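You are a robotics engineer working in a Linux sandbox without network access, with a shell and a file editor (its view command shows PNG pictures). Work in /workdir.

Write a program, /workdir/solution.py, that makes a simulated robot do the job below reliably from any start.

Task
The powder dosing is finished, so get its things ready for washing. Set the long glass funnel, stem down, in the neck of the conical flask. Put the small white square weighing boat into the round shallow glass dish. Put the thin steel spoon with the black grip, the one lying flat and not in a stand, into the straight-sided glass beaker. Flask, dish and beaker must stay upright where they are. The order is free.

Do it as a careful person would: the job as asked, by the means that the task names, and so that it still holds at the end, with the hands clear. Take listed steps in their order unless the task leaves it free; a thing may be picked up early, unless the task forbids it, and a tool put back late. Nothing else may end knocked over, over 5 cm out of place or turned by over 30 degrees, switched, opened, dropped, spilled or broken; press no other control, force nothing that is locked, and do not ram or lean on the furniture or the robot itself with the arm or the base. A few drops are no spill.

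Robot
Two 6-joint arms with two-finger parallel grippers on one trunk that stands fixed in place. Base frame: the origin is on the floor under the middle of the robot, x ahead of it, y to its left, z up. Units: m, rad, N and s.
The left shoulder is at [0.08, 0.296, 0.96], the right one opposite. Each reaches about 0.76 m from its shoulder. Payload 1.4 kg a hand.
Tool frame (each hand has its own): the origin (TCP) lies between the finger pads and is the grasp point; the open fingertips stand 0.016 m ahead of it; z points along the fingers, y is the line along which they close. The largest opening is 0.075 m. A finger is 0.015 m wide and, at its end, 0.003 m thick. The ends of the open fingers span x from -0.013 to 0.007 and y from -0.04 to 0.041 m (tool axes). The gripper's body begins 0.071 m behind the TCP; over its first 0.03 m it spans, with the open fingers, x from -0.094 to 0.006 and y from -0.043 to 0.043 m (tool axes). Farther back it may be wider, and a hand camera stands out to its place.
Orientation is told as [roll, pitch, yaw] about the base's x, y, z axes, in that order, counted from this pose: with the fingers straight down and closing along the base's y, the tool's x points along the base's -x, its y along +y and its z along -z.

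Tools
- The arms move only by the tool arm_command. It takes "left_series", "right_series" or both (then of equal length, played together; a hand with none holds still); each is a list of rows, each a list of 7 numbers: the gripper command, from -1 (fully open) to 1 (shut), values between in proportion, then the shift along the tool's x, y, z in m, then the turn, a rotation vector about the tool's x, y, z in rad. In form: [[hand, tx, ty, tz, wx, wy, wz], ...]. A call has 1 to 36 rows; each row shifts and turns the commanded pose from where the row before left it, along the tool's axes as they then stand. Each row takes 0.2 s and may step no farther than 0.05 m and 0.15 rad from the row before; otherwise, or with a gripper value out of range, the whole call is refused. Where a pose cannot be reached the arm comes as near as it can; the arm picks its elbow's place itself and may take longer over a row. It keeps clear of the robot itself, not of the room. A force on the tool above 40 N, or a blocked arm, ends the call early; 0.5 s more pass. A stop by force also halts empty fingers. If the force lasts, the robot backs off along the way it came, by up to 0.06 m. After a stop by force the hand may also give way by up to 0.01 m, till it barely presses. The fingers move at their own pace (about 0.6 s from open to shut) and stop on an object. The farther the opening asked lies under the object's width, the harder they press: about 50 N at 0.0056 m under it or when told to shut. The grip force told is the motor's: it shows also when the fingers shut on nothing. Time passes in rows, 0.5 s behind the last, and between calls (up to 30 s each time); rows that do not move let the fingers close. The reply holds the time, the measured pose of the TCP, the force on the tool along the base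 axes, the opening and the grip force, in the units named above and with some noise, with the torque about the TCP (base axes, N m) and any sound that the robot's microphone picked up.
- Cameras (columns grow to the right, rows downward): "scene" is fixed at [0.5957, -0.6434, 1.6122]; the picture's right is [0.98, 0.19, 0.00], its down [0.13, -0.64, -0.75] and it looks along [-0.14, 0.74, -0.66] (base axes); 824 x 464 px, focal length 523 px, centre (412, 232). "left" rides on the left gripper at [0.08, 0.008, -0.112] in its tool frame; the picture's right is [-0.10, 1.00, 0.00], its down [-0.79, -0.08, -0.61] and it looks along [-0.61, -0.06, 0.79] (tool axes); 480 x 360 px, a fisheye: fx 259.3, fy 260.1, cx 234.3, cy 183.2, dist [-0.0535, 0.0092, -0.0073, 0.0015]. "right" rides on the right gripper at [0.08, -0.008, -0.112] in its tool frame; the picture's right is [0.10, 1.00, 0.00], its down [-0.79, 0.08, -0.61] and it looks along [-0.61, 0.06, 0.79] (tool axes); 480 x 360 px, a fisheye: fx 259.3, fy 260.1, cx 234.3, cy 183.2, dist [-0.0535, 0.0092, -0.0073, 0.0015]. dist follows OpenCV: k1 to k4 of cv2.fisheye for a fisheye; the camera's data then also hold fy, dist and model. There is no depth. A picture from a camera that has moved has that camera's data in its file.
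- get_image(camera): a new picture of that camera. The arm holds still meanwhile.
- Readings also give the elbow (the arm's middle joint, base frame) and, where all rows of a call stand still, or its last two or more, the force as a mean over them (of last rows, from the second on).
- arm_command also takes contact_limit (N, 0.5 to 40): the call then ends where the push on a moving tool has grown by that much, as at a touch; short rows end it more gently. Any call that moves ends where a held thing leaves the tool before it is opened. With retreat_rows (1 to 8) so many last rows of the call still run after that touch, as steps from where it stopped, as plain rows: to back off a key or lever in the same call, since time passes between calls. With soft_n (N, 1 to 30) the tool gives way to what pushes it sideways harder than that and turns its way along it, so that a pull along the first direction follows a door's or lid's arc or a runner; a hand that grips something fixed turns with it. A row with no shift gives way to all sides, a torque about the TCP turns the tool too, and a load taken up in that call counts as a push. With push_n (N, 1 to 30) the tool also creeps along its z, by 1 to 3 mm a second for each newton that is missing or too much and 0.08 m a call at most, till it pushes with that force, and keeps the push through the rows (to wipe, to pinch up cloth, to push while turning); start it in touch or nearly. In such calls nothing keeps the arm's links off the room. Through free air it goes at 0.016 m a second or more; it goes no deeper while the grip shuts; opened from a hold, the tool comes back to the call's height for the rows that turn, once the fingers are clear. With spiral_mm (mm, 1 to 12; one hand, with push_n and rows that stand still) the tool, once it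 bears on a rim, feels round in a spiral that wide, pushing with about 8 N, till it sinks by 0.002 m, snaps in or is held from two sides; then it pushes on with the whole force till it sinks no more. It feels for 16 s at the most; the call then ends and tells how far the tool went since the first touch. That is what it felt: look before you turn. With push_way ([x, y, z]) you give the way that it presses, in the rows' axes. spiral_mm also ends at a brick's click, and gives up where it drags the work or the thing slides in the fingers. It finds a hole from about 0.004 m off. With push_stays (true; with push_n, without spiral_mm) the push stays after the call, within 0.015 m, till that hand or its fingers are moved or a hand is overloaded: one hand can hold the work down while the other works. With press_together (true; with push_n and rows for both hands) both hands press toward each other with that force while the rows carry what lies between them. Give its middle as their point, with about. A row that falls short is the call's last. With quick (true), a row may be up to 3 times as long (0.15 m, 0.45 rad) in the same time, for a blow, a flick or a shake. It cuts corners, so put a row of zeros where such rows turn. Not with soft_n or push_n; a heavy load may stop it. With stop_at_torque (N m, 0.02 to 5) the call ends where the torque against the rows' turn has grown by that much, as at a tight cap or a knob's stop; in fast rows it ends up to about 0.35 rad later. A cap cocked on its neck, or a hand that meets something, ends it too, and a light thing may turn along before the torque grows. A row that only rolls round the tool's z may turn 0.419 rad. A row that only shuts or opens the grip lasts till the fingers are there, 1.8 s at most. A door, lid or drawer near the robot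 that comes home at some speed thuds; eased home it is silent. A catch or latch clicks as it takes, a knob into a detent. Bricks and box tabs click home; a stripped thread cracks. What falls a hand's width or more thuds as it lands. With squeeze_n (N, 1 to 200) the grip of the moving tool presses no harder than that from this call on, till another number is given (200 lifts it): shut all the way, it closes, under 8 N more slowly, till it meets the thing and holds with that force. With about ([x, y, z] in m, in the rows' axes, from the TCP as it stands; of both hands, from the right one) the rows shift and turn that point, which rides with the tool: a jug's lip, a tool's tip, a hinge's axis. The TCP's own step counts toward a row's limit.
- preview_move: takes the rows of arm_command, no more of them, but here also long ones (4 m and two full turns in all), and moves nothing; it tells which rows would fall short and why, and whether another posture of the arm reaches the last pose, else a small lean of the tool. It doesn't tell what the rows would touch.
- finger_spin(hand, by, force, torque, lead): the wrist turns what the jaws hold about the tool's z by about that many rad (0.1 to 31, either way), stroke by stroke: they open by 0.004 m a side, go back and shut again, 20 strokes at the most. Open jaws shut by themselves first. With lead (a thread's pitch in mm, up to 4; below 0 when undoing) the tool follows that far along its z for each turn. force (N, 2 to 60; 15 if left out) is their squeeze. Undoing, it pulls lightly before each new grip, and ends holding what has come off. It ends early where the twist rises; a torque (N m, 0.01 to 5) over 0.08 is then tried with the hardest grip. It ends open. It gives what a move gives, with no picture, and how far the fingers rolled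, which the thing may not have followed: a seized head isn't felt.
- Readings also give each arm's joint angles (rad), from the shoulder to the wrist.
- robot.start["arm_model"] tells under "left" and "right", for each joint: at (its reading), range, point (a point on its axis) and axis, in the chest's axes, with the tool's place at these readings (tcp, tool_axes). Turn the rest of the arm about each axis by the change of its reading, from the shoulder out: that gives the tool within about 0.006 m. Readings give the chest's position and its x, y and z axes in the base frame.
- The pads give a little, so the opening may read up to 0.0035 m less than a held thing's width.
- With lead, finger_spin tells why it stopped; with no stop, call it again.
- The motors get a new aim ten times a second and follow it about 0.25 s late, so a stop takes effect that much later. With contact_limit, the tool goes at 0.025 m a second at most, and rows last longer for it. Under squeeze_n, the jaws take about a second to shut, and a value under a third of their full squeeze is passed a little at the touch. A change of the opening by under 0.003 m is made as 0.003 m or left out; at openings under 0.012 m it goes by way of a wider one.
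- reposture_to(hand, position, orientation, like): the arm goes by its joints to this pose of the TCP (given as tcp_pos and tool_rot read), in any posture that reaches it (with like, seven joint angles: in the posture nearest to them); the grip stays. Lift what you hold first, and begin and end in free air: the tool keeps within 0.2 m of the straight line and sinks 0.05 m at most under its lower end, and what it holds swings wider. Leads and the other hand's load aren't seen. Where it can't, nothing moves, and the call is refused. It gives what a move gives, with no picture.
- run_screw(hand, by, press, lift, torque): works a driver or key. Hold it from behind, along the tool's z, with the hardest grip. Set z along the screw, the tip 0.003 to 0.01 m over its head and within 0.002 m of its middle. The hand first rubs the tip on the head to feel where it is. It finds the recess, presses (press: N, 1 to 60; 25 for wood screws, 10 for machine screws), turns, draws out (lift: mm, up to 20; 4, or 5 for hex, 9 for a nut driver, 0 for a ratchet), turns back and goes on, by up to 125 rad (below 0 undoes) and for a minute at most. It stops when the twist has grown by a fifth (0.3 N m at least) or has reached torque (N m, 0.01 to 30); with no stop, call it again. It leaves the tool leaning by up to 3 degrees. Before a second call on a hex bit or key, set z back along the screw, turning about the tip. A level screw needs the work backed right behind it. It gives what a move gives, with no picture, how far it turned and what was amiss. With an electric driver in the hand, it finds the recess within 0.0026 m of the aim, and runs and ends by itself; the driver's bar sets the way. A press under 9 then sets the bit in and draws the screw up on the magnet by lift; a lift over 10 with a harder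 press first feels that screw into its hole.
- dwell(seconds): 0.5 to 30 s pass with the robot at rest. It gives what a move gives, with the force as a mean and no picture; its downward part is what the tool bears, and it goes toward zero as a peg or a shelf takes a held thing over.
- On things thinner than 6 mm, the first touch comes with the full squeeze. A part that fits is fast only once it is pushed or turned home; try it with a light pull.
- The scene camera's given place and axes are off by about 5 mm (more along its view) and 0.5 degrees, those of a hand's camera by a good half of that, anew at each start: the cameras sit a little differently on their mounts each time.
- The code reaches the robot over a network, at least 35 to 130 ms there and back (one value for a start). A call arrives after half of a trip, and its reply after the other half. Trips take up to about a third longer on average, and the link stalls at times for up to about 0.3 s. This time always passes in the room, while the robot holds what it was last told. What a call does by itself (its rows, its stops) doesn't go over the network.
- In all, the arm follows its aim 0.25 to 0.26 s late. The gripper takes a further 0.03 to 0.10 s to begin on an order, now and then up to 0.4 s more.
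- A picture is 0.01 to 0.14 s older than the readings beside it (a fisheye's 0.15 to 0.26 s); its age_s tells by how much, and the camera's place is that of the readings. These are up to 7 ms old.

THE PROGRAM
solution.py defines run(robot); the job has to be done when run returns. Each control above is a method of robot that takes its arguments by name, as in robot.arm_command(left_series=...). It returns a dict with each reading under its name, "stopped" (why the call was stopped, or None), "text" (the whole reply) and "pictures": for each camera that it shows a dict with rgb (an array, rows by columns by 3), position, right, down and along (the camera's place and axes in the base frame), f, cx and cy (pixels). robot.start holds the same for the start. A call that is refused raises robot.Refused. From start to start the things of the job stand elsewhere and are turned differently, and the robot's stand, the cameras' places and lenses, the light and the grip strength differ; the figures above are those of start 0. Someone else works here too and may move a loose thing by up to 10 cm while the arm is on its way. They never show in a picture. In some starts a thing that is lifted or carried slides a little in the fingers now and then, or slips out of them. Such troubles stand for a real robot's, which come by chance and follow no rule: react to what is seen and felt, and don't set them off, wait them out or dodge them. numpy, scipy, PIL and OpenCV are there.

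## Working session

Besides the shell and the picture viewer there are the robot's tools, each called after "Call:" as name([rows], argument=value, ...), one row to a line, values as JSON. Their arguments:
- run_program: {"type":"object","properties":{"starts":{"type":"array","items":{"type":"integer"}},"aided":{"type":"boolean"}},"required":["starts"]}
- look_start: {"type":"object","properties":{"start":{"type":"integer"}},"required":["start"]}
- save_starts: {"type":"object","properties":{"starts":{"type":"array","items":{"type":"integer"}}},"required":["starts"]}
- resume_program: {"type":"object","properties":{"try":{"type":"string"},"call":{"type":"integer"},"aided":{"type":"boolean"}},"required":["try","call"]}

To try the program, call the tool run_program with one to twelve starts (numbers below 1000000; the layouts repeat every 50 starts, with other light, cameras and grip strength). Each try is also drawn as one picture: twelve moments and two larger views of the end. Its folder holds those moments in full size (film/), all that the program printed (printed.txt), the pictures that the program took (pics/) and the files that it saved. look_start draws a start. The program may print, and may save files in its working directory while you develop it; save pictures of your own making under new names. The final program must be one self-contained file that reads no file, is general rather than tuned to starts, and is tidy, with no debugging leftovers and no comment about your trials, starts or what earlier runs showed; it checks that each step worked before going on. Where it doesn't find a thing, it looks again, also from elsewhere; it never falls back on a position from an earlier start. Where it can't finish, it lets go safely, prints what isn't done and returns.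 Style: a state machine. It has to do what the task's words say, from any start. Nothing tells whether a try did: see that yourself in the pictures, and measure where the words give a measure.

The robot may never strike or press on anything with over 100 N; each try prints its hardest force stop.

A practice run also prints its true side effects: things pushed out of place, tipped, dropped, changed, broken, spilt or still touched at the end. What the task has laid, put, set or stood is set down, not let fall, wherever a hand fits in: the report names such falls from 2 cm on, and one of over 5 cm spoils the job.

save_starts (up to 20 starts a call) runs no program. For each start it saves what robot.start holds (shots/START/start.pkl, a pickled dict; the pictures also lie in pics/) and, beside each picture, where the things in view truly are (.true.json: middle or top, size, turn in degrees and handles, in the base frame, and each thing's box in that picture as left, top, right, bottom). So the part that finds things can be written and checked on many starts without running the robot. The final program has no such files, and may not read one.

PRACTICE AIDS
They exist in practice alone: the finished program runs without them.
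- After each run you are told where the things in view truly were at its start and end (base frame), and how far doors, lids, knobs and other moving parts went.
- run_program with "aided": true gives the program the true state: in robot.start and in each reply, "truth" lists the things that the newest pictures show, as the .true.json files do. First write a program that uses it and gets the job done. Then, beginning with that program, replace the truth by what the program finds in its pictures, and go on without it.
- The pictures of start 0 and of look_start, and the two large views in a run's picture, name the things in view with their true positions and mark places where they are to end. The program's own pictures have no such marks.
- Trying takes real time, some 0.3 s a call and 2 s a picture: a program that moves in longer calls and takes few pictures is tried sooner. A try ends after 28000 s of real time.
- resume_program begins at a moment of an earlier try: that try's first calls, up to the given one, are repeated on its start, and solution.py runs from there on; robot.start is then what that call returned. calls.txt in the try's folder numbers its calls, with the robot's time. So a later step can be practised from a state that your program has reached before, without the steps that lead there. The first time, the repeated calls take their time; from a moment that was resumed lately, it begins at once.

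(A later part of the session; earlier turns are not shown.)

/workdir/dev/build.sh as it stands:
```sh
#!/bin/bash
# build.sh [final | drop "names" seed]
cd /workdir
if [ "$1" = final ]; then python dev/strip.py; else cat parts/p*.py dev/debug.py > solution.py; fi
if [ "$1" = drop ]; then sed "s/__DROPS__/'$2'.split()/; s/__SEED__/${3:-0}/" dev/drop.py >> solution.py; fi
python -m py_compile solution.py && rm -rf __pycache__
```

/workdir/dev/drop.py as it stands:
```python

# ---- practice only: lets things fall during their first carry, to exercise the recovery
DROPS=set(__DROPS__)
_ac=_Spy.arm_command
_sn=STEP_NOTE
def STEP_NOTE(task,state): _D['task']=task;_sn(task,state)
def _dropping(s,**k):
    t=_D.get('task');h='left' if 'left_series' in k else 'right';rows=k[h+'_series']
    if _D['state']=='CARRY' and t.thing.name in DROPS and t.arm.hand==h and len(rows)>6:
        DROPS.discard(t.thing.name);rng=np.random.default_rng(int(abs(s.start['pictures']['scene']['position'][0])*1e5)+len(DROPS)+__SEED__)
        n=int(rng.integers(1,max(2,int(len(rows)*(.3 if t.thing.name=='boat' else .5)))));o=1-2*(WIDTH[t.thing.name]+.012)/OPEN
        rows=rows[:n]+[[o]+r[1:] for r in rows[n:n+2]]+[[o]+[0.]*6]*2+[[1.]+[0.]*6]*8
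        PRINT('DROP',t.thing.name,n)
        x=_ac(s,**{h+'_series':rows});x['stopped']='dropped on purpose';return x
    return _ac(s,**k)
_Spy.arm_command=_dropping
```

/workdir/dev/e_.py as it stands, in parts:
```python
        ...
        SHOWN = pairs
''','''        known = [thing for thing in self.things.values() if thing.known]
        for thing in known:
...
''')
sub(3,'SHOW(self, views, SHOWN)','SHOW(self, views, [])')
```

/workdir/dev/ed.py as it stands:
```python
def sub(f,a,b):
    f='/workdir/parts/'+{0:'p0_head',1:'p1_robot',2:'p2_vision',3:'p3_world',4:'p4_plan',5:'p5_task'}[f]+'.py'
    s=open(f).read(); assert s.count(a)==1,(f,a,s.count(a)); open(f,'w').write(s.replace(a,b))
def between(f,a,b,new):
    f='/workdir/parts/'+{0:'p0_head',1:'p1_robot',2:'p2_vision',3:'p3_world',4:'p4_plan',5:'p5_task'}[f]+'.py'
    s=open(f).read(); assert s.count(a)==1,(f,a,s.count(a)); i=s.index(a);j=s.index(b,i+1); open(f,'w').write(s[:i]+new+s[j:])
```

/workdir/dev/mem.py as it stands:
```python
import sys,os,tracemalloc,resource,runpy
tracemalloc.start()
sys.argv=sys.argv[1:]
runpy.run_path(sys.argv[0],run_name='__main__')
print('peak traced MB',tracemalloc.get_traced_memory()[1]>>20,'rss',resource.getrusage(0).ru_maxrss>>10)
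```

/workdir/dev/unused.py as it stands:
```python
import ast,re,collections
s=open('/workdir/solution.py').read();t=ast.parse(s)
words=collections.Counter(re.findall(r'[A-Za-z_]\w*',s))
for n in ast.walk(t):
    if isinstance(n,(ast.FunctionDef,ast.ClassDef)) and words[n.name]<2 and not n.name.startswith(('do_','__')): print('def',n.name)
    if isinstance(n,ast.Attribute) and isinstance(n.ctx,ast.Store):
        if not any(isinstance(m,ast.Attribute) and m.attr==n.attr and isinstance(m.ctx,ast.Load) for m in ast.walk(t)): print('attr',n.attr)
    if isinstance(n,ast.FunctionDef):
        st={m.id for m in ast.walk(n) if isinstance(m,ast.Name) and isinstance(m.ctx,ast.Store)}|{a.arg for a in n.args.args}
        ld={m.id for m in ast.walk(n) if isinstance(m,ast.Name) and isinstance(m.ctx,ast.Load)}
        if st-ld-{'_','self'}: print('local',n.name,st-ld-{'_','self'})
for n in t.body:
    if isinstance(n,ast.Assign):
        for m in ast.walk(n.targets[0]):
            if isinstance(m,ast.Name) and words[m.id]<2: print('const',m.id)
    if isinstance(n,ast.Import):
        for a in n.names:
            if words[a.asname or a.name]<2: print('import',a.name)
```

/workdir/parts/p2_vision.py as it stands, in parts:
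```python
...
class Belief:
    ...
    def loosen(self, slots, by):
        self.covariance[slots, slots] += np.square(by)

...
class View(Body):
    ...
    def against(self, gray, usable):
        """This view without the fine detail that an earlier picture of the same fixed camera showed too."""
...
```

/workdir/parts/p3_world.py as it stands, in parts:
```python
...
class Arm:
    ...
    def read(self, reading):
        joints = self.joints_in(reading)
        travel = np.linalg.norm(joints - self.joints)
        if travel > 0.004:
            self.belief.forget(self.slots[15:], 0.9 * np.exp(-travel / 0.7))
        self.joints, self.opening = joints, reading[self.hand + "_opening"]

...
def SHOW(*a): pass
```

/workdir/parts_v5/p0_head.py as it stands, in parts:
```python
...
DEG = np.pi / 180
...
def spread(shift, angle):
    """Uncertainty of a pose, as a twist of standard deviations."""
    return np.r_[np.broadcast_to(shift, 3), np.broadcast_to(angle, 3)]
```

```bash
cd /workdir/dev; cp -r ../parts ../parts_v6; python - <<'E'
s=open('e_.py').read()
a=s.index("''','''        known = [thing");b=s.index("sub(3,'SHOW(")
s=s[:a]+"""''','''        for thing in self.things.values():
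            thing.sightings = {}
            if thing.known:
                thing.loosen(spread(0.0005, 0.25 * DEG))
        pairs = self.pairings(views)
''')
sub(3,'''    def study(self, pictures):
''','''    def pairings(self, views):
        \"\"\"Each known thing with each view that can show it; a hand's camera can't tell how its load has slid.\"\"\"
        for thing, view in itertools.product(sorted(self.things.values(), key=lambda each: bool(each.holder)), views):
            if thing.known and thing.holder is not self.arms.get(view.name, False):
                moved = view.name == "scene" and thing.holder and thing.backdrop
                yield view.against(*thing.backdrop) if moved else view, thing

    def study(self, pictures):
''')
"""+s[b:]
open('e_.py','w').write(s)
E
python t35.py 043_start362 60 0 > /tmp/a.txt; python e_.py && ./build.sh && python mem.py t35.py 043_start362 60 0 > /tmp/b.txt; diff /tmp/a.txt /tmp/b.txt; wc -l /tmp/a.txt; python smoke.py 162 | tail -4
```

```text
42c42,43
< 043_start362 done 15
---
> 043_start362 done 26
> peak traced MB 251 rss 353
42 /tmp/a.txt
The boat is in the dish.
The spoon is in the beaker.
The funnel is in the flask.
162 t 117 elbow 0.78 real 6
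```

Call:
run_program(starts=[337,359,377,380,383,386,389,401], aided=true)

```text
start 337: the program ran to its end; ended at 217 s after 123 calls; force stops 0; side effects: none; picture: runs/044_start337/film.png
truly, at the start (base frame, m): glass funnel middle [0.495, 0.0, 0.934], turned 180.0 degrees; conical flask middle [0.683, -0.026, 0.982], turned -84.0 degrees; white weighing boat middle [0.537, 0.359, 0.915], turned 112.0 degrees; petri dish middle [0.589, 0.12, 0.917], turned 98.0 degrees; powder spoon middle [0.46, -0.2, 0.924], turned -179.0 degrees; lab beaker middle [0.604, -0.174, 0.957], turned 22.0 degrees; balance front door middle [0.642, 0.42, 1.099], slid to 0.0 (shut 0.0, open 0.16); balance power key middle [0.677, 0.245, 0.959], slid to -0.0 (shut 0.0, open 0.002); balance tare key middle [0.717, 0.245, 0.959], slid to -0.0 (shut 0.0, open 0.002); analytical balance middle [0.737, 0.392, 1.072], turned -90.0 degrees
truly, at the end (base frame, m): glass funnel middle [0.684, -0.026, 1.029], turned 173.0 degrees; conical flask middle [0.683, -0.026, 0.982], turned -84.0 degrees; white weighing boat middle [0.587, 0.123, 0.919], turned 73.0 degrees; petri dish middle [0.589, 0.12, 0.917], turned 98.0 degrees; powder spoon middle [0.601, -0.171, 0.972], turned -123.0 degrees; lab beaker middle [0.604, -0.174, 0.957], turned 22.0 degrees; balance front door middle [0.642, 0.42, 1.099], slid to 0.0 (shut 0.0, open 0.16); balance power key middle [0.677, 0.245, 0.959], slid to -0.0 (shut 0.0, open 0.002); acrylic cabinet door middle [0.708, -0.382, 1.163], turned to 0.0 degrees (shut 0.0, open 100.0)
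truly, parts that move: balance front door slides from 0 (shut) to 160 (open) mm: 0 at the start, 0 to 0 on the way, 0 at the end; balance power key slides from 0 (shut) to 2 (open) mm: -0 at the start, -0 to -0 on the way, -0 at the end; balance tare key slides from 0 (shut) to 2 (open) mm: -0 at the start, -0 to -0 on the way, -0 at the end; acrylic cabinet door turns from 0 (shut) to 100 (open) degrees: 0 at the start, 0 to 0 on the way, 0 at the end; weighing pan slides from 0 (shut) to 3 (open) mm: 0 at the start, 0 to 0 on the way, 0 at the end; balance calibrate key slides from 0 (shut) to 2 (open) mm: -0 at the start, -0 to -0 on the way, -0 at the end; balance print key slides from 0 (shut) to 2 (open) mm: -0 at the start, -0 to -0 on the way, -0 at the end; balance far door slides from 0 (shut) to 160 (open) mm: 0 at the start, 0 to 0 on the way, 0 at the end
The boat is in the dish.
The spoon is in the beaker.
The funnel is in the flask.

start 359: the program ran to its end; ended at 207 s after 122 calls; force stops 0; side effects: none; picture: runs/044_start359/film.png
truly, at the start (base frame, m): glass funnel middle [0.495, -0.05, 0.934], turned 180.0 degrees; conical flask middle [0.519, -0.162, 0.982], turned -112.0 degrees; white weighing boat middle [0.531, 0.244, 0.915], turned 82.0 degrees; petri dish middle [0.456, 0.059, 0.917], turned -176.0 degrees; powder spoon middle [0.46, -0.25, 0.924], turned -179.0 degrees; lab beaker middle [0.497, -0.342, 0.957], turned 35.0 degrees; balance front door middle [0.642, 0.37, 1.099], slid to 0.0 (shut 0.0, open 0.16); balance power key middle [0.677, 0.195, 0.959], slid to -0.0 (shut 0.0, open 0.002); analytical balance cord middle [0.578, 0.602, 0.919]; analytical balance middle [0.737, 0.342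, 1.072], turned -90.0 degrees; glass vial middle [0.737, 0.378, 1.034], turned -90.0 degrees; weighing pan middle [0.737, 0.379, 0.998], slid to 0.0 (shut 0.0, open 0.003)
truly, at the end (base frame, m): glass funnel middle [0.518, -0.16, 1.032], turned 168.0 degrees; conical flask middle [0.519, -0.162, 0.982], turned -113.0 degrees; white weighing boat middle [0.456, 0.058, 0.919], turned 59.0 degrees; petri dish middle [0.456, 0.059, 0.917], turned -177.0 degrees; powder spoon middle [0.496, -0.336, 0.972], turned -174.0 degrees; lab beaker middle [0.497, -0.342, 0.957], turned 35.0 degrees; balance front door middle [0.642, 0.37, 1.099], slid to 0.0 (shut 0.0, open 0.16); balance power key middle [0.677, 0.195, 0.959], slid to -0.0 (shut 0.0, open 0.002); acrylic cabinet door middle [0.708, -0.432, 1.163], turned to 0.0 degrees (shut 0.0, open 100.0)
truly, parts that move: balance front door slides from 0 (shut) to 160 (open) mm: 0 at the start, 0 to 0 on the way, 0 at the end; balance power key slides from 0 (shut) to 2 (open) mm: -0 at the start, -0 to -0 on the way, -0 at the end; weighing pan slides from 0 (shut) to 3 (open) mm: 0 at the start, 0 to 0 on the way, 0 at the end; acrylic cabinet door turns from 0 (shut) to 100 (open) degrees: 0 at the start, 0 to 0 on the way, 0 at the end; balance far door slides from 0 (shut) to 160 (open) mm: 0 at the start, 0 to 0 on the way, 0 at the end; balance tare key slides from 0 (shut) to 2 (open) mm: -0 at the start, -0 to -0 on the way, -0 at the end; balance calibrate key slides from 0 (shut) to 2 (open) mm: -0 at the start, -0 to -0 on the way, -0 at the end; balance print key slides from 0 (shut) to 2 (open) mm: -0 at the start, -0 to -0 on the way, -0 at the end
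The boat is in the dish.
The spoon is in the beaker.
The funnel is in the flask.

start 377: the program ran to its end; ended at 225 s after 121 calls; force stops 0; side effects: none; picture: runs/044_start377/film.png
truly, at the start (base frame, m): glass funnel middle [0.495, 0.05, 0.934], turned 180.0 degrees; conical flask middle [0.736, -0.018, 0.982], turned 102.0 degrees; white weighing boat middle [0.522, 0.362, 0.915], turned 151.0 degrees; petri dish middle [0.591, 0.169, 0.917], turned 127.0 degrees; powder spoon middle [0.46, -0.15, 0.924], turned -179.0 degrees; lab beaker middle [0.473, -0.231, 0.957], turned 155.0 degrees; balance power key middle [0.677, 0.295, 0.959], slid to -0.0 (shut 0.0, open 0.002); balance front door middle [0.642, 0.47, 1.099], slid to 0.0 (shut 0.0, open 0.16)
truly, at the end (base frame, m): glass funnel middle [0.736, -0.02, 1.029], turned 159.0 degrees; conical flask middle [0.735, -0.019, 0.982], turned 102.0 degrees; white weighing boat middle [0.592, 0.167, 0.919], turned 165.0 degrees; petri dish middle [0.591, 0.169, 0.917], turned 127.0 degrees; powder spoon middle [0.469, -0.231, 0.971], turned -170.0 degrees; lab beaker middle [0.473, -0.231, 0.957], turned 155.0 degrees; balance front door middle [0.642, 0.47, 1.099], slid to 0.0 (shut 0.0, open 0.16); balance power key middle [0.677, 0.295, 0.959], slid to -0.0 (shut 0.0, open 0.002); acrylic cabinet door middle [0.708, -0.332, 1.163], turned to 0.0 degrees (shut 0.0, open 100.0)
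truly, parts that move: balance power key slides from 0 (shut) to 2 (open) mm: -0 at the start, -0 to -0 on the way, -0 at the end; balance front door slides from 0 (shut) to 160 (open) mm: 0 at the start, 0 to 0 on the way, 0 at the end; acrylic cabinet door turns from 0 (shut) to 100 (open) degrees: 0 at the start, 0 to 0 on the way, 0 at the end; weighing pan slides from 0 (shut) to 3 (open) mm: 0 at the start, 0 to 0 on the way, 0 at the end; balance far door slides from 0 (shut) to 160 (open) mm: 0 at the start, 0 to 0 on the way, 0 at the end; balance tare key slides from 0 (shut) to 2 (open) mm: -0 at the start, -0 to -0 on the way, -0 at the end; balance calibrate key slides from 0 (shut) to 2 (open) mm: -0 at the start, -0 to -0 on the way, -0 at the end; balance print key slides from 0 (shut) to 2 (open) mm: -0 at the start, -0 to -0 on the way, -0 at the end
The boat is in the dish.
The spoon is in the beaker.
The funnel is in the flask.

start 380: the program ran to its end; ended at 238 s after 134 calls; force stops 0; side effects: none; picture: runs/044_start380/film.png
truly, at the start (base frame, m): glass funnel middle [0.495, 0.05, 0.934], turned 180.0 degrees; conical flask middle [0.602, -0.129, 0.982], turned -157.0 degrees; white weighing boat middle [0.474, 0.37, 0.915], turned 123.0 degrees; petri dish middle [0.608, 0.185, 0.917], turned 179.0 degrees; powder spoon middle [0.46, -0.15, 0.924], turned -179.0 degrees; lab beaker middle [0.595, -0.325, 0.957], turned -83.0 degrees; balance front door middle [0.642, 0.47, 1.099], slid to 0.0 (shut 0.0, open 0.16)
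truly, at the end (base frame, m): glass funnel middle [0.601, -0.137, 1.032], turned 142.0 degrees; conical flask middle [0.602, -0.129, 0.982], turned -157.0 degrees; white weighing boat middle [0.609, 0.184, 0.919], turned 79.0 degrees; petri dish middle [0.608, 0.185, 0.917], turned 179.0 degrees; powder spoon middle [0.597, -0.33, 0.974], turned 135.0 degrees; lab beaker middle [0.594, -0.324, 0.957], turned -82.0 degrees; balance front door middle [0.642, 0.47, 1.099], slid to 0.0 (shut 0.0, open 0.16); acrylic cabinet door middle [0.708, -0.332, 1.163], turned to 0.0 degrees (shut 0.0, open 100.0)
truly, parts that move: balance front door slides from 0 (shut) to 160 (open) mm: 0 at the start, 0 to 0 on the way, 0 at the end; acrylic cabinet door turns from 0 (shut) to 100 (open) degrees: 0 at the start, 0 to 0 on the way, 0 at the end; weighing pan slides from 0 (shut) to 3 (open) mm: 0 at the start, 0 to 0 on the way, 0 at the end; balance far door slides from 0 (shut) to 160 (open) mm: 0 at the start, 0 to 0 on the way, 0 at the end; balance power key slides from 0 (shut) to 2 (open) mm: -0 at the start, -0 to -0 on the way, -0 at the end; balance tare key slides from 0 (shut) to 2 (open) mm: -0 at the start, -0 to -0 on the way, -0 at the end; balance calibrate key slides from 0 (shut) to 2 (open) mm: -0 at the start, -0 to -0 on the way, -0 at the end; balance print key slides from 0 (shut) to 2 (open) mm: -0 at the start, -0 to -0 on the way, -0 at the end
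The boat is in the dish.
The spoon is in the beaker.
The funnel is in the flask.

start 383: the program ran to its end; ended at 282 s after 162 calls; force stops 0; side effects: none; picture: runs/044_start383/film.png
truly, at the start (base frame, m): glass funnel middle [0.495, 0.0, 0.934], turned 180.0 degrees; conical flask middle [0.724, -0.068, 0.982], turned -140.0 degrees; white weighing boat middle [0.574, 0.308, 0.915], turned -136.0 degrees; petri dish middle [0.421, 0.102, 0.917], turned 89.0 degrees; powder spoon middle [0.46, -0.2, 0.924], turned -179.0 degrees; lab beaker middle [0.518, -0.316, 0.957], turned 69.0 degrees; balance front door middle [0.642, 0.42, 1.099], slid to 0.0 (shut 0.0, open 0.16); balance power key middle [0.677, 0.245, 0.959], slid to -0.0 (shut 0.0, open 0.002); balance tare key middle [0.717, 0.245, 0.959], slid to -0.0 (shut 0.0, open 0.002); analytical balance middle [0.737, 0.392, 1.072], turned -90.0 degrees; glass vial middle [0.737, 0.428, 1.034], turned -90.0 degrees
truly, at the end (base frame, m): glass funnel middle [0.723, -0.067, 1.029], turned 174.0 degrees; conical flask middle [0.724, -0.067, 0.982], turned -140.0 degrees; white weighing boat middle [0.419, 0.102, 0.919], turned 151.0 degrees; petri dish middle [0.421, 0.102, 0.917], turned 89.0 degrees; powder spoon middle [0.515, -0.384, 0.972], turned 170.0 degrees; lab beaker middle [0.517, -0.387, 0.957], turned 71.0 degrees; balance front door middle [0.642, 0.42, 1.099], slid to 0.0 (shut 0.0, open 0.16); balance power key middle [0.677, 0.245, 0.959], slid to -0.0 (shut 0.0, open 0.002); acrylic cabinet door middle [0.708, -0.382, 1.163], turned to 0.0 degrees (shut 0.0, open 100.0); balance tare key middle [0.717, 0.245, 0.959], slid to -0.0 (shut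 0.0, open 0.002)
truly, parts that move: balance front door slides from 0 (shut) to 160 (open) mm: 0 at the start, 0 to 0 on the way, 0 at the end; balance power key slides from 0 (shut) to 2 (open) mm: -0 at the start, -0 to -0 on the way, -0 at the end; balance tare key slides from 0 (shut) to 2 (open) mm: -0 at the start, -0 to -0 on the way, -0 at the end; acrylic cabinet door turns from 0 (shut) to 100 (open) degrees: 0 at the start, 0 to 0 on the way, 0 at the end; weighing pan slides from 0 (shut) to 3 (open) mm: 0 at the start, 0 to 0 on the way, 0 at the end; balance calibrate key slides from 0 (shut) to 2 (open) mm: -0 at the start, -0 to -0 on the way, -0 at the end; balance print key slides from 0 (shut) to 2 (open) mm: -0 at the start, -0 to -0 on the way, -0 at the end; balance far door slides from 0 (shut) to 160 (open) mm: 0 at the start, 0 to 0 on the way, 0 at the end
Could not take hold of the thing: the fingers did not close on the funnel as planned
The boat is in the dish.
The spoon is in the beaker.
The funnel is in the flask.

start 386: the program ran to its end; ended at 273 s after 165 calls; force stops 0; side effects: none; picture: runs/044_start386/film.png
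truly, at the start (base frame, m): glass funnel middle [0.545, 0.0, 0.934], turned 180.0 degrees; conical flask middle [0.613, -0.108, 0.982], turned -105.0 degrees; white weighing boat middle [0.497, 0.119, 0.915], turned 77.0 degrees; petri dish middle [0.621, 0.124, 0.917], turned -24.0 degrees; powder spoon middle [0.51, -0.2, 0.924], turned -179.0 degrees; lab beaker middle [0.625, -0.327, 0.957], turned -101.0 degrees; balance power key middle [0.727, 0.245, 0.959], slid to -0.0 (shut 0.0, open 0.002)
truly, at the end (base frame, m): glass funnel middle [0.613, -0.107, 1.029], turned 159.0 degrees; conical flask middle [0.613, -0.108, 0.982], turned -105.0 degrees; white weighing boat middle [0.619, 0.122, 0.919], turned 72.0 degrees; petri dish middle [0.621, 0.124, 0.917], turned -24.0 degrees; powder spoon middle [0.622, -0.332, 0.972], turned 153.0 degrees; lab beaker middle [0.625, -0.327, 0.957], turned -101.0 degrees; balance front door middle [0.692, 0.42, 1.099], slid to 0.0 (shut 0.0, open 0.16)
truly, parts that move: balance power key slides from 0 (shut) to 2 (open) mm: -0 at the start, -0 to -0 on the way, -0 at the end; balance front door slides from 0 (shut) to 160 (open) mm: 0 at the start, 0 to 0 on the way, 0 at the end; weighing pan slides from 0 (shut) to 3 (open) mm: 0 at the start, 0 to 0 on the way, 0 at the end; balance far door slides from 0 (shut) to 160 (open) mm: 0 at the start, 0 to 0 on the way, 0 at the end; balance tare key slides from 0 (shut) to 2 (open) mm: -0 at the start, -0 to -0 on the way, -0 at the end; balance calibrate key slides from 0 (shut) to 2 (open) mm: -0 at the start, -0 to -0 on the way, -0 at the end; balance print key slides from 0 (shut) to 2 (open) mm: -0 at the start, -0 to -0 on the way, -0 at the end;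 acrylic cabinet door turns from 0 (shut) to 100 (open) degrees: 0 at the start, 0 to 0 on the way, 0 at the end
Could not lower the thing in: the left arm is held up
The boat is in the dish.
The spoon is in the beaker.
The funnel is in the flask.

start 389: the program ran to its end; ended at 214 s after 120 calls; force stops 0; side effects: none; picture: runs/044_start389/film.png
truly, at the start (base frame, m): glass funnel middle [0.495, 0.05, 0.934], turned 180.0 degrees; conical flask middle [0.691, 0.018, 0.982], turned -101.0 degrees; white weighing boat middle [0.441, 0.402, 0.915], turned -172.0 degrees; petri dish middle [0.561, 0.214, 0.917], turned 13.0 degrees; powder spoon middle [0.46, -0.15, 0.924], turned -179.0 degrees; lab beaker middle [0.639, -0.257, 0.957], turned 4.0 degrees; balance power key middle [0.677, 0.295, 0.959], slid to -0.0 (shut 0.0, open 0.002); balance front door middle [0.642, 0.47, 1.099], slid to 0.0 (shut 0.0, open 0.16); balance tare key middle [0.717, 0.295, 0.959], slid to -0.0 (shut 0.0, open 0.002)
truly, at the end (base frame, m): glass funnel middle [0.688, 0.011, 1.032], turned 156.0 degrees; conical flask middle [0.691, 0.019, 0.982], turned -102.0 degrees; white weighing boat middle [0.561, 0.214, 0.919], turned 170.0 degrees; petri dish middle [0.561, 0.214, 0.917], turned 13.0 degrees; powder spoon middle [0.639, -0.257, 0.971], turned -175.0 degrees; lab beaker middle [0.639, -0.257, 0.957], turned 4.0 degrees; balance front door middle [0.642, 0.47, 1.099], slid to 0.0 (shut 0.0, open 0.16); balance power key middle [0.677, 0.295, 0.959], slid to -0.0 (shut 0.0, open 0.002); acrylic cabinet door middle [0.708, -0.332, 1.163], turned to 0.0 degrees (shut 0.0, open 100.0); balance tare key middle [0.717, 0.295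, 0.959], slid to -0.0 (shut 0.0, open 0.002)
truly, parts that move: balance power key slides from 0 (shut) to 2 (open) mm: -0 at the start, -0 to -0 on the way, -0 at the end; balance front door slides from 0 (shut) to 160 (open) mm: 0 at the start, 0 to 0 on the way, 0 at the end; balance tare key slides from 0 (shut) to 2 (open) mm: -0 at the start, -0 to -0 on the way, -0 at the end; acrylic cabinet door turns from 0 (shut) to 100 (open) degrees: 0 at the start, 0 to 0 on the way, 0 at the end; weighing pan slides from 0 (shut) to 3 (open) mm: 0 at the start, 0 to 0 on the way, 0 at the end; balance calibrate key slides from 0 (shut) to 2 (open) mm: -0 at the start, -0 to -0 on the way, -0 at the end; balance print key slides from 0 (shut) to 2 (open) mm: -0 at the start, -0 to -0 on the way, -0 at the end; lower acrylic tray slides from 0 (shut) to 170 (open) mm: 0 at the start, 0 to 0 on the way, 0 at the end
The boat is in the dish.
The spoon is in the beaker.
The funnel is in the flask.

start 401: the program ran to its end; ended at 213 s after 127 calls; force stops 0; side effects: none; picture: runs/044_start401/film.png
truly, at the start (base frame, m): glass funnel middle [0.495, 0.05, 0.934], turned 180.0 degrees; conical flask middle [0.704, -0.015, 0.982], turned -172.0 degrees; white weighing boat middle [0.519, 0.387, 0.915], turned 156.0 degrees; petri dish middle [0.485, 0.261, 0.917], turned -15.0 degrees; powder spoon middle [0.46, -0.15, 0.924], turned -179.0 degrees; lab beaker middle [0.574, -0.067, 0.957], turned 83.0 degrees; balance front door middle [0.642, 0.47, 1.099], slid to 0.0 (shut 0.0, open 0.16)
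truly, at the end (base frame, m): glass funnel middle [0.704, -0.014, 1.029], turned 133.0 degrees; conical flask middle [0.704, -0.015, 0.982], turned -173.0 degrees; white weighing boat middle [0.486, 0.258, 0.919], turned 175.0 degrees; petri dish middle [0.485, 0.261, 0.917], turned -15.0 degrees; powder spoon middle [0.572, -0.066, 0.972], turned -157.0 degrees; lab beaker middle [0.574, -0.067, 0.957], turned 83.0 degrees; balance front door middle [0.642, 0.47, 1.099], slid to 0.0 (shut 0.0, open 0.16); acrylic cabinet door middle [0.708, -0.332, 1.163], turned to 0.0 degrees (shut 0.0, open 100.0)
truly, parts that move: balance front door slides from 0 (shut) to 160 (open) mm: 0 at the start, 0 to 0 on the way, 0 at the end; acrylic cabinet door turns from 0 (shut) to 100 (open) degrees: 0 at the start, 0 to 0 on the way, 0 at the end; weighing pan slides from 0 (shut) to 3 (open) mm: 0 at the start, 0 to 0 on the way, 0 at the end; balance far door slides from 0 (shut) to 160 (open) mm: 0 at the start, 0 to 0 on the way, 0 at the end; lower acrylic tray slides from 0 (shut) to 170 (open) mm: 0 at the start, 0 to 0 on the way, 0 at the end; balance power key slides from 0 (shut) to 2 (open) mm: -0 at the start, -0 to -0 on the way, -0 at the end; balance tare key slides from 0 (shut) to 2 (open) mm: -0 at the start, -0 to -0 on the way, -0 at the end; balance calibrate key slides from 0 (shut) to 2 (open) mm: -0 at the start, -0 to -0 on the way, -0 at the end
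The boat is in the dish.
The spoon is in the beaker.
The funnel is in the flask.
```

```bash
cd /workdir; sed -n '160,178p;206,240p' runs/044_start386/log.txt | cut -c1-200; python - <<'E'
import cv2,numpy as np
a=cv2.imread('runs/044_start386/v054.jpg');b=cv2.imread('runs/044_start386/v055.jpg')
b=b[100:820,500:1300]
cv2.imwrite('/tmp/a.png',np.hstack([a,b]))
E
```

```text
v48 left bea .33,.32 fun .44(.7) fla .34 dis .54 spo .47 boa .56 |
== GRASP call 101
   l 7 d37.3 t 173.2 o 0.036 0.0 z 0.9647 short 5 36  miss [-2.5  0.7 -3.8  0.3  0.7 -0.1]
v49 left bea .33,.32,.35? fun .37(.5) fla .35 dis .49 spo .49 boa .47 |
   l 6 d19.9 t 175.6 o 0.036 0.1 z 0.9485 short 2 18  miss [ 0.7 -0.1  2.   0.1 -0.1  0.1]
v50 left bea .36 fun .41(.5) fla .35 dis .45(.7) spo .47 boa .45(.8) |
   l 4 d6.8 t 177.4 o 0.036 0.0 z 0.9386 short 2 9  miss [ 0.1  0.8 -2.2 -0.1  0.1  0.3]
   l 4 d6.1 t 178.8 o 0.036 0.0 z 0.9428 short 2 4  miss [-1.  -0.5  2.  -0.1 -0.  -0.4]
   l 4 d4.4 t 180.1 o 0.036 0.0 z 0.9422 short 2 2  miss [ 1.  -0.9  0.7 -0.2 -0.2 -0.1]
   settled [ 1.1 -1.   0.7]
   l 8 d0.0 t 183.5 o 0.0112 24.3 z 0.9412
== LIFT call 109
   l 8 d53.9 t 185.7 o 0.0104 31.3 z 0.9716 short 10 35  miss [-2.6  1.6 -9.5  0.5  1.3 -0.2]
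== CARRY call 110
0.0164 [-0.6341  0.      0.    ]
   l 19 d194.2 t 190.5 o 0.0101 30.5 z 1.1437
   l 18 d96.0 t 194.7 o 0.0101 30.9 z 1.2343 short 5 298 
== ALIGN call 112
v51 right fla .42(.6) dis .43 fun .35(.3) spo .62(.5) boa .36 | fun tip[-21.   8. 188.] err[6. 8. 2.] tilt 7/8
   l 4 d6.1 t 230.8 o 0.0101 29.3 z 1.2002 short 2 9  miss [ 0.9  0.3 -2.2 -0.   0.   0.1]
   settled [ 0.8  0.2 -2.2]
v61 right bea .51(.7) fla .42 dis .33 fun .36 spo .61(.8) boa .28 | fun tip[ -4.  -9. 154.] err[4. 5. 7.] tilt 2/1
v62 scene bea .48 fla .55 dis .61 fun .37(.8) spo .51 boa .63 | fun tip[ -4.  -9. 154.] err[4. 5. 7.] tilt 2/1
v63 left | fun tip[ -4.  -9. 154.] err[4. 5. 7.] tilt 2/1
   l 5 d4.1 t 235.1 o 0.0101 29.4 z 1.1899 short 7 11  miss [ 1.7 -0.9 -7.4  0.7  0.8 -0.1]
   l 4 d18.9 t 236.5 o 0.0101 29.0 z 1.1953 short 2 5  miss [ 0.6 -0.2 -2.6  0.3 -0.2  0.2]
   settled [ 1.   0.5 -2.6]
v64 right bea .49(.7) fla .40 dis .34 fun .34,.30 spo .61(.8) boa .24,.25 | fun tip[ -2.  -3. 148.] err[3. 4. 7.] tilt 1/1
v65 scene bea .48 fla .54 dis .60 fun .37(.8) spo .51 boa .63 | fun tip[ -2.  -3. 148.] err[3. 4. 7.] tilt 1/1
v66 left | fun tip[ -2.  -3. 148.] err[3. 4. 7.] tilt 1/1
== LOWER call 142
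   l 6 d37.7 t 241.0 o 0.0101 29.4 z 1.1834 short 11 12  miss [-1.9  1.7 10.6 -0.8 -0.8  0.1]
v67 right bea .51(.7) fla .41 dis .37,.09? fun .35 spo .61(.8) boa .26 | fun tip[ -5.  -3. 138.] err[9. 0. 6.] tilt 3/0
   l 10 d55.9 t 244.1 o 0.0101 28.7 z 1.1249 short 2 58  miss [ 1.3 -0.4 -2.6  0.2  0.4  0.1]
v68 right bea .50(.7) fla .40 dis .40(.5) fun .31,.30 spo .61(.8) boa .27(.6) | fun tip[-8.  0. 79.] err[4. 2. 2.] tilt 3/3
   l 8 d38.1 t 246.8 o 0.0101 29.1 z 1.0885 short 1 37  miss [ 0.2 -0.3  1.2  0.  -0.2  0.1]
v69 right bea .50(.7) fla .42 dis .48(.5) fun .36 spo .61(.8) boa .28(.4) | fun tip[-4. -3. 43.] err[ 2.  3. -2.] tilt 1/0
   l 5 d10.6 t 248.9 o 0.0101 29.2 z 1.0783 short 1 10  miss [-0.3 -0.4  0.7 -0.1 -0.1  0. ]
   settled [-0.2 -0.7  0.7]
== RELEASE call 149
   l 2 d0.0 t 249.9 o 0.013 0.8 z 1.0784
   l 2 d0.0 t 250.8 o 0.0173 0.7 z 1.0785
   l 2 d0.0 t 251.8 o 0.0212 0.6 z 1.0786
   l 2 d0.0 t 252.8 o 0.0252 0.6 z 1.0787
   l 2 d0.0 t 253.7 o 0.0295 1.1 z 1.0787
   l 2 d0.0 t 254.9 o 0.0504 0.1 z 1.0788
   l 12 d77.0 t 257.9 o 0.0504 0.1 z 1.0916 short 1 70  miss [ 1.3  0.7 -0.2 -0.2 -0.2  0.2]
== CHECK call 156
v70 right bea .51(.7) fla .39 dis .36(.9),.34(.9) fun .26,.25 spo .61(.8) boa .29,.30 |
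v71 scene bea .48 fla .50 dis .61 fun .48 spo .52 boa .63 |
v72 left fla .25(.4) fun .26(.8),.18(.7) |
{'scene': np.float64(0.26129921259842526), 'right': np.float64(0.03026843235504653), 'left': np.float64(-0.04080649009782869)} [ 0.0031 -0.0056  0.1382]
== CHOOSE call 159
   r 18 d117.9 t 264.9 o 0.0745 0.1 z 1.1205 short 3 123 
```

View /tmp/a.png

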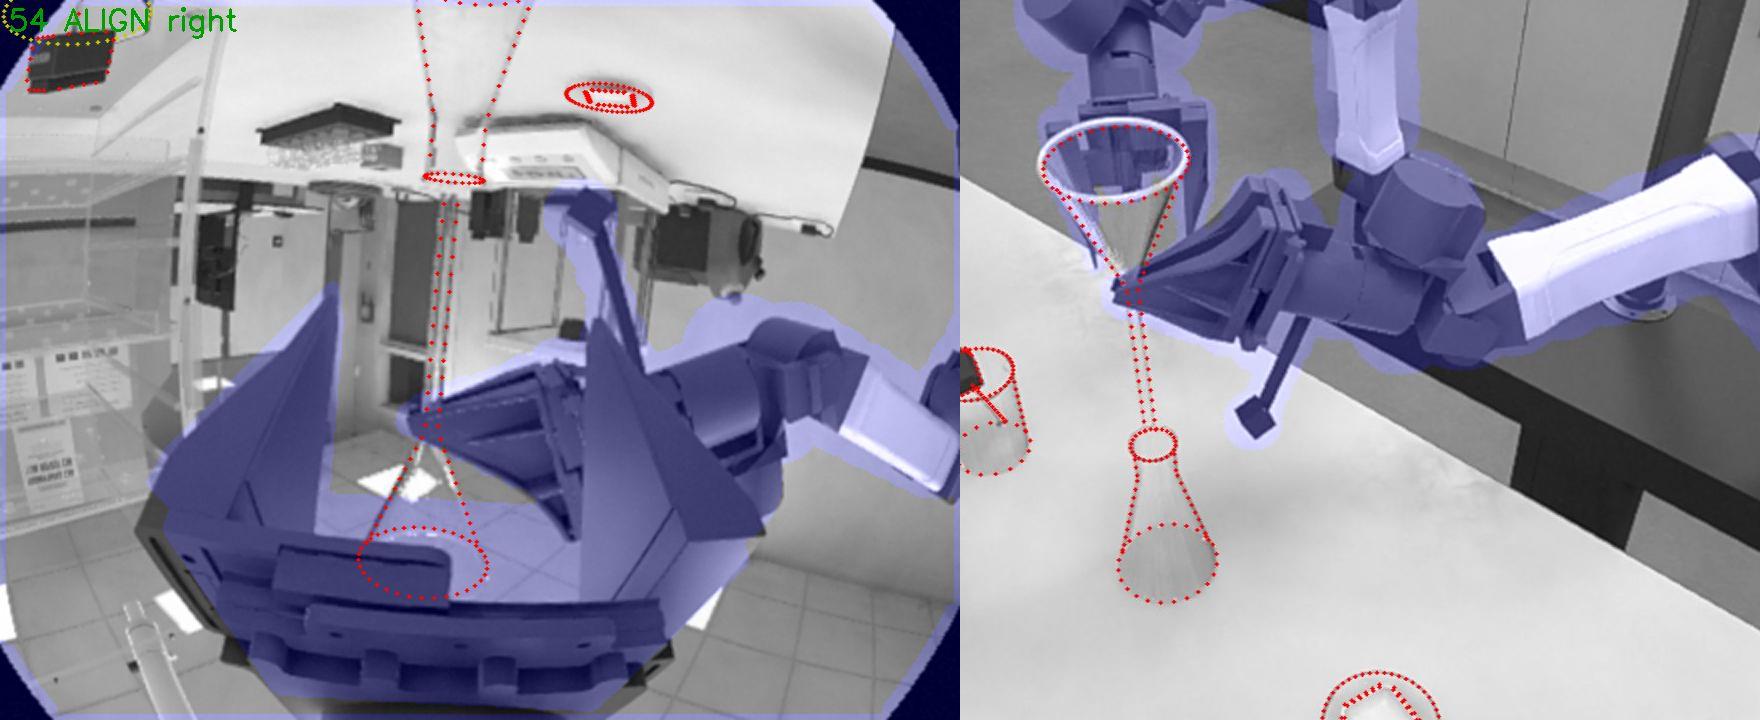

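```bash
cd /workdir; dev/build.sh final; awk 'length>120' solution.py; (cd dev; python unused.py; python smoke.py 162 | tail -4); wc solution.py; grep -n -E "PRINT|NOTE|SHOW|truth|open\(|pickle|debug|TODO" solution.py; sed -n 1,260p solution.py
```

```text
The boat is in the dish.
The spoon is in the beaker.
The funnel is in the flask.
162 t 117 elbow 0.78 real 4
 1705 10602 89988 solution.py
"""Gets the powder dosing things ready for washing.

The funnel goes stem down into the flask, the weighing boat into the dish and the spoon into
the beaker. Things are found by matching their outlines in the pictures, the same outlines tell
where the hands truly are, and every move is checked for reach and clearance before it is made.
"""
import collections
import contextlib
import copy
import enum
import itertools

import cv2
import numpy as np
from scipy.spatial.transform import Rotation

BENCH = 0.91                                  # height of the bench top
UP = np.array([0.0, 0.0, 1.0])
SIDE = {"left": 1, "right": -1}
DEG = np.pi / 180


# ---------------------------------------------------------------------------------- geometry

def turn(vector):
    """Rotation matrices of rotation vectors (any leading shape)."""
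    vector = np.asarray(vector, float)
    return Rotation.from_rotvec(vector.reshape(-1, 3)).as_matrix().reshape(vector.shape + (3,))


def turn_of(matrix):
    return Rotation.from_matrix(matrix).as_rotvec()


def spin(axis, angle):
    """Rotation matrices about base axis 0, 1 or 2."""
    angle = np.asarray(angle, float)
    i, j = (axis + 1) % 3, (axis + 2) % 3
    out = np.zeros(angle.shape + (3, 3))
    out[..., axis, axis] = 1
    out[..., i, i] = out[..., j, j] = np.cos(angle)
    out[..., j, i] = np.sin(angle)
    out[..., i, j] = -out[..., j, i]
    return out


def apply(matrix, vector):
    return np.einsum("...ij,...j->...i", matrix, vector)


def unit(vector):
    return vector / (np.linalg.norm(vector, axis=-1, keepdims=True) + 1e-12)


def compose(a, b):
    """Poses are pairs (position, rotation); this is pose b, given in frame a."""
    return a[0] + apply(a[1], b[0]), a[1] @ b[1]


def inverse(a):
    back = np.swapaxes(a[1], -1, -2)
    return -apply(back, a[0]), back


def shifted(pose, by):
    return pose[0] + by, pose[1]


def twisted(pose, twist):
    """The pose moved by twist[:3] and turned about its own origin by twist[3:] (base axes)."""
    return pose[0] + twist[..., :3], turn(twist[..., 3:]) @ pose[1]


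def twist_between(a, b):
    return np.r_[b[0] - a[0], turn_of(b[1] @ a[1].T)]


def differs(a, b, shift, angle):
    twist = twist_between(a, b)
    return np.linalg.norm(twist[:3]) > shift or np.linalg.norm(twist[3:]) > angle


def spread(shift, angle):
    """Uncertainty of a pose, as a twist of standard deviations."""
    return np.r_[np.broadcast_to(shift, 3), np.broadcast_to(angle, 3)]


# --------------------------------------------------------------------------- the robot's body

FINGERS_DOWN = np.diag([-1.0, 1.0, -1.0])
UPPER_ARM, FOREARM = np.array([0, 0, 0.264]), np.array([-0.06, 0, 0.245])
WRIST, HAND = np.array([0, 0, 0.074]), np.array([0.044, 0, 0.1664])
JOINT_LOW = np.array([-1.3, -1.536, 0.38, -1.536, -1.536, -2.059])
JOINT_HIGH = np.array([1.3, 2.059, 3.054, 1.536, 1.536, 2.059])
OPEN = 0.075


def tool_axes(yaw, tilt, roll=0.0):
    """Fingers down, then rolled about x, swung forward by tilt and turned by yaw."""
    return spin(2, yaw) @ spin(0, roll) @ spin(1, -np.asarray(tilt)) @ FINGERS_DOWN


def arm_root(hand):
    return np.array([0.06, 0.3 * SIDE[hand], 0.96])


def links(hand, joints):
    """Frames of upper arm, forearm, wrist and tool, for joint angles of any leading shape."""
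    q = np.moveaxis(joints, -1, 0)
    swing = spin(2, q[0])
    upper = arm_root(hand) + 0.02 * swing[..., 0], swing @ spin(1, q[1])
    fore = compose(upper, (UPPER_ARM, spin(1, q[2])))
    wrist = compose(fore, (FOREARM, spin(1, q[3])))
    roll = compose(wrist, (WRIST, spin(0, q[4]) @ spin(2, q[5])))
    return upper, fore, wrist, compose(roll, (HAND, np.eye(3)))


def joints_for(hand, pose):
    """Joint angles of tool poses, and how far these lie inside the arm's reach (m; < 0: beyond)."""
    pivot = pose[0] - apply(pose[1], HAND) - arm_root(hand)
    swing = np.arctan2(pivot[..., 1], pivot[..., 0])
    m = spin(2, -swing) @ pose[1]
    pitch = (np.arctan2(m[..., 0, 2], m[..., 2, 2]) + 1) % (2 * np.pi) - 1
    out = np.hypot(pivot[..., 0], pivot[..., 1]) - 0.02 - WRIST[2] * np.sin(pitch)
    up = pivot[..., 2] - WRIST[2] * np.cos(pitch)
    a, b, span = UPPER_ARM[2], np.linalg.norm(FOREARM), np.hypot(out, up)
    bend = np.arccos(np.clip((span ** 2 - a * a - b * b) / (2 * a * b), -1, 1))
    shoulder = np.arctan2(out, up) - np.arctan2(b * np.sin(bend), a + b * np.cos(bend))
    elbow = bend + np.arctan2(-FOREARM[0], FOREARM[2])
    joints = np.stack([swing, shoulder, elbow, pitch - shoulder - elbow,
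                       -np.arcsin(np.clip(m[..., 1, 2], -1, 1)), np.arctan2(m[..., 1, 0], m[..., 1, 1])], -1)
    return joints, a + b - span


def joint_room(joints):
    """How far the joints are from their limits, as a length at the hand."""
    return 0.15 * np.minimum(joints - JOINT_LOW, JOINT_HIGH - joints).min(-1)


def beads(start, end, count):
    """Balls (x, y, z, radius) in a row."""
    return np.linspace(start, end, count)


def hand_balls(hand, opening):
    """The gripper with its camera, as balls in the tool frame."""
    o, y = opening / 2, 0.008 * SIDE[hand]
    half = np.vstack([
        [[0.001, o + 0.002, 0.013, 0.003], [0.004, o + 0.002, 0.006, 0.003], [-0.005, o + 0.002, 0.006, 0.003]],
        beads([0.003, o + 0.003, -0.002, 0.004], [-0.002, o + 0.016, -0.056, 0.009], 6),
        beads([-0.010, o + 0.003, -0.002, 0.004], [-0.050, o + 0.012, -0.058, 0.012], 5),
        beads([-0.002, o + 0.016, -0.062, 0.011], [-0.083, o + 0.016, -0.062, 0.011], 6),
        beads([-0.006, 0.031, -0.084, 0.016], [-0.082, 0.031, -0.084, 0.016], 4)])
    return np.vstack([half, half * [1, -1, 1, 1],
                      beads([-0.009, 0, -0.085, 0.016], [-0.079, 0, -0.085, 0.016], 3),
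                      beads([-0.044, 0, -0.11, 0.034], [-0.044, 0, -0.166, 0.034], 3),
                      beads([-0.005, 0, -0.125, 0.01], [0.068, y, -0.122, 0.01], 5),
                      [[0.087, y, -0.121, 0.017]]])


LINK_BALLS = (beads([0, 0, 0.08, 0.05], [0, 0, 0.264, 0.05], 5),
              beads([-0.05, 0, 0.02, 0.046], [-0.06, 0, 0.245, 0.04], 7),
              np.array([[-0.025, 0, 0.02, 0.034], [0.022, 0, 0.04, 0.032], [-0.06, 0, 0.074, 0.044]]))


def placed(pose, balls):
    centres = balls[:, :3] @ np.swapaxes(pose[1], -1, -2) + pose[0][..., None, :]
    return np.concatenate([centres, np.broadcast_to(balls[:, 3:], centres.shape[:-1] + (1,))], -1)


# ------------------------------------------------------------------------ outlines of things

LINE, STEP, SHINE = 0, 1, 2      # a dark line; an edge that is darker to its left; a bright line
FUNNEL_STEM = 0.142
SPOON_GRIP = np.array([0.014, 0.016, 0.0125])             # half sizes
SPOON_LENGTH = 0.1115                                     # from the grip's middle to the bowl's end
FLASK_HEIGHT, BEAKER_HEIGHT = 0.145, 0.095


def ring(radius, height, count, kind):
    angle = (np.arange(count) + 0.5) * 2 * np.pi / count
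    c, s = np.cos(angle), np.sin(angle)
    points = np.stack([radius * c, radius * s, height + 0 * c], -1)
    return points, np.stack([-s, c, 0 * c], -1), kind, 1.0


def flanks(eye, low, high, count):
    """Both silhouette lines of a cone between two (radius, height) pairs, as seen from eye."""
    share = np.tile((np.arange(count) + 0.5) / count, 2)
    radius, height = low[0] + share * (high[0] - low[0]), low[1] + share * (high[1] - low[1])
    slope = (high[0] - low[0]) / (high[1] - low[1])
    x, y, z = (eye[..., k, None] for k in range(3))
    cosine = (low[0] + slope * (z - low[1])) / np.hypot(x, y)
    angle = np.arctan2(y, x) + np.repeat([1, -1], count) * np.arccos(np.clip(cosine, -1, 1))
    c, s = np.cos(angle), np.sin(angle)
    points = np.stack([radius * c, radius * s, height + 0 * c], -1)
    return points, np.stack([slope * c, slope * s, 1 + 0 * c], -1), LINE, np.abs(cosine) < 0.95


def block(eye, half, count):
    """The edges of a dark box that lie on its silhouette, as seen from eye."""
    parts = []
    for along, sign_a, sign_b in itertools.product(range(3), (1, -1), (1, -1)):
        a, b = (along + 1) % 3, (along + 2) % 3
        points = np.zeros((count, 3))
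        points[:, along] = half[along] * 1.7 * ((np.arange(count) + 0.5) / count - 0.5)
        points[:, a], points[:, b] = sign_a * half[a], sign_b * half[b]
        way = (sign_a * eye[..., a] > half[a]) * 1.0 - (sign_b * eye[..., b] > half[b])
        tangent = (way * sign_a * sign_b)[..., None, None] * np.eye(3)[along]
        parts.append((points, tangent, STEP, np.abs(way)[..., None]))
    return parts


def square(half, height, count, kind):
    run = ((np.arange(count) + 0.5) / count - 0.5) * 1.6 * half
    side = np.stack([half + 0 * run, run, height + 0 * run], -1)
    quarters = spin(2, np.arange(4) * np.pi / 2)
    return [(side @ q.T, q[:, 1] * (-1 if kind == STEP else 1), kind, 1.0) for q in quarters]


FINGER_EDGE = np.array([[-0.042, 0.0375, -0.0375], [-0.0254, 0.0375, -0.0125], [-0.0154, 0.0375, 0.003],
                        [-0.0039, 0.0375, 0.0146], [0.006, 0.039, 0.0184], [0.006, 0.042, 0.003],
                        [0.006, 0.0446, -0.012], [0.006, 0.0526, -0.031], [0.006, 0.0608, -0.0507],
                        [0.006, 0.0613, -0.059]])


def gripper_edges():
    """The silhouette of the open fingers as their own camera sees it."""
    parts = []
    for side in (1, -1):
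        for a, b, count in zip(FINGER_EDGE, FINGER_EDGE[1:], (6, 4, 3, 2, 3, 3, 4, 4, 2)):
            points = (a + np.outer((np.arange(count) + 0.5) / count, b - a)) * [1, side, 1]
            parts.append((points, -side * unit(b - a) * [1, side, 1], STEP, 1.0))
    return parts


def outline(name, eye):
    """Points, tangents, kinds and weights of a thing's visible curves, in its own frame."""
    if name == "dish":
        parts = [ring(0.043, 0.0128, 48, LINE)]
    elif name == "beaker":
        parts = [ring(0.0345, 0.095, 40, LINE), flanks(eye, (0.0323, 0.01), (0.0323, 0.08), 8),
                 ring(0.0346, 0.002, 16, STEP)]
    elif name == "flask":
        parts = [ring(0.017, 0.1434, 24, LINE), flanks(eye, (0.0151, 0.108), (0.0151, 0.135), 3),
                 flanks(eye, (0.0384, 0.008), (0.0151, 0.107), 10), ring(0.0416, 0.002, 24, STEP)]
    elif name == "funnel":
        parts = [ring(0.0442, 0.0932, 36, LINE), flanks(eye, (0.0045, 0.0), (0.0407, 0.09), 12),
                 flanks(eye, (0.0039, -FUNNEL_STEM), (0.0039, 0.0), 14)]
    elif name == "boat":
        parts = square(0.0236, 0.01, 6, STEP) + square(0.0218, 0.01, 6, SHINE)
    elif name == "upturned boat":
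        parts = square(0.0195, 0.01, 12, STEP)
    elif name == "gripper":
        parts = gripper_edges()
    else:
        rod = np.outer(np.linspace(-0.105, -0.02, 14), UP)
        half = [0.0119, 0.0154, 0.011] if name == "spoon" else [0.0154, 0.0119, 0.011]
        clear = np.linalg.norm(np.cross(rod, unit(eye[..., None, :] - rod)), axis=-1) > 0.014      # of the grip
        parts = block(eye, np.array(half), 4) + [(rod, UP, LINE, clear)]
```

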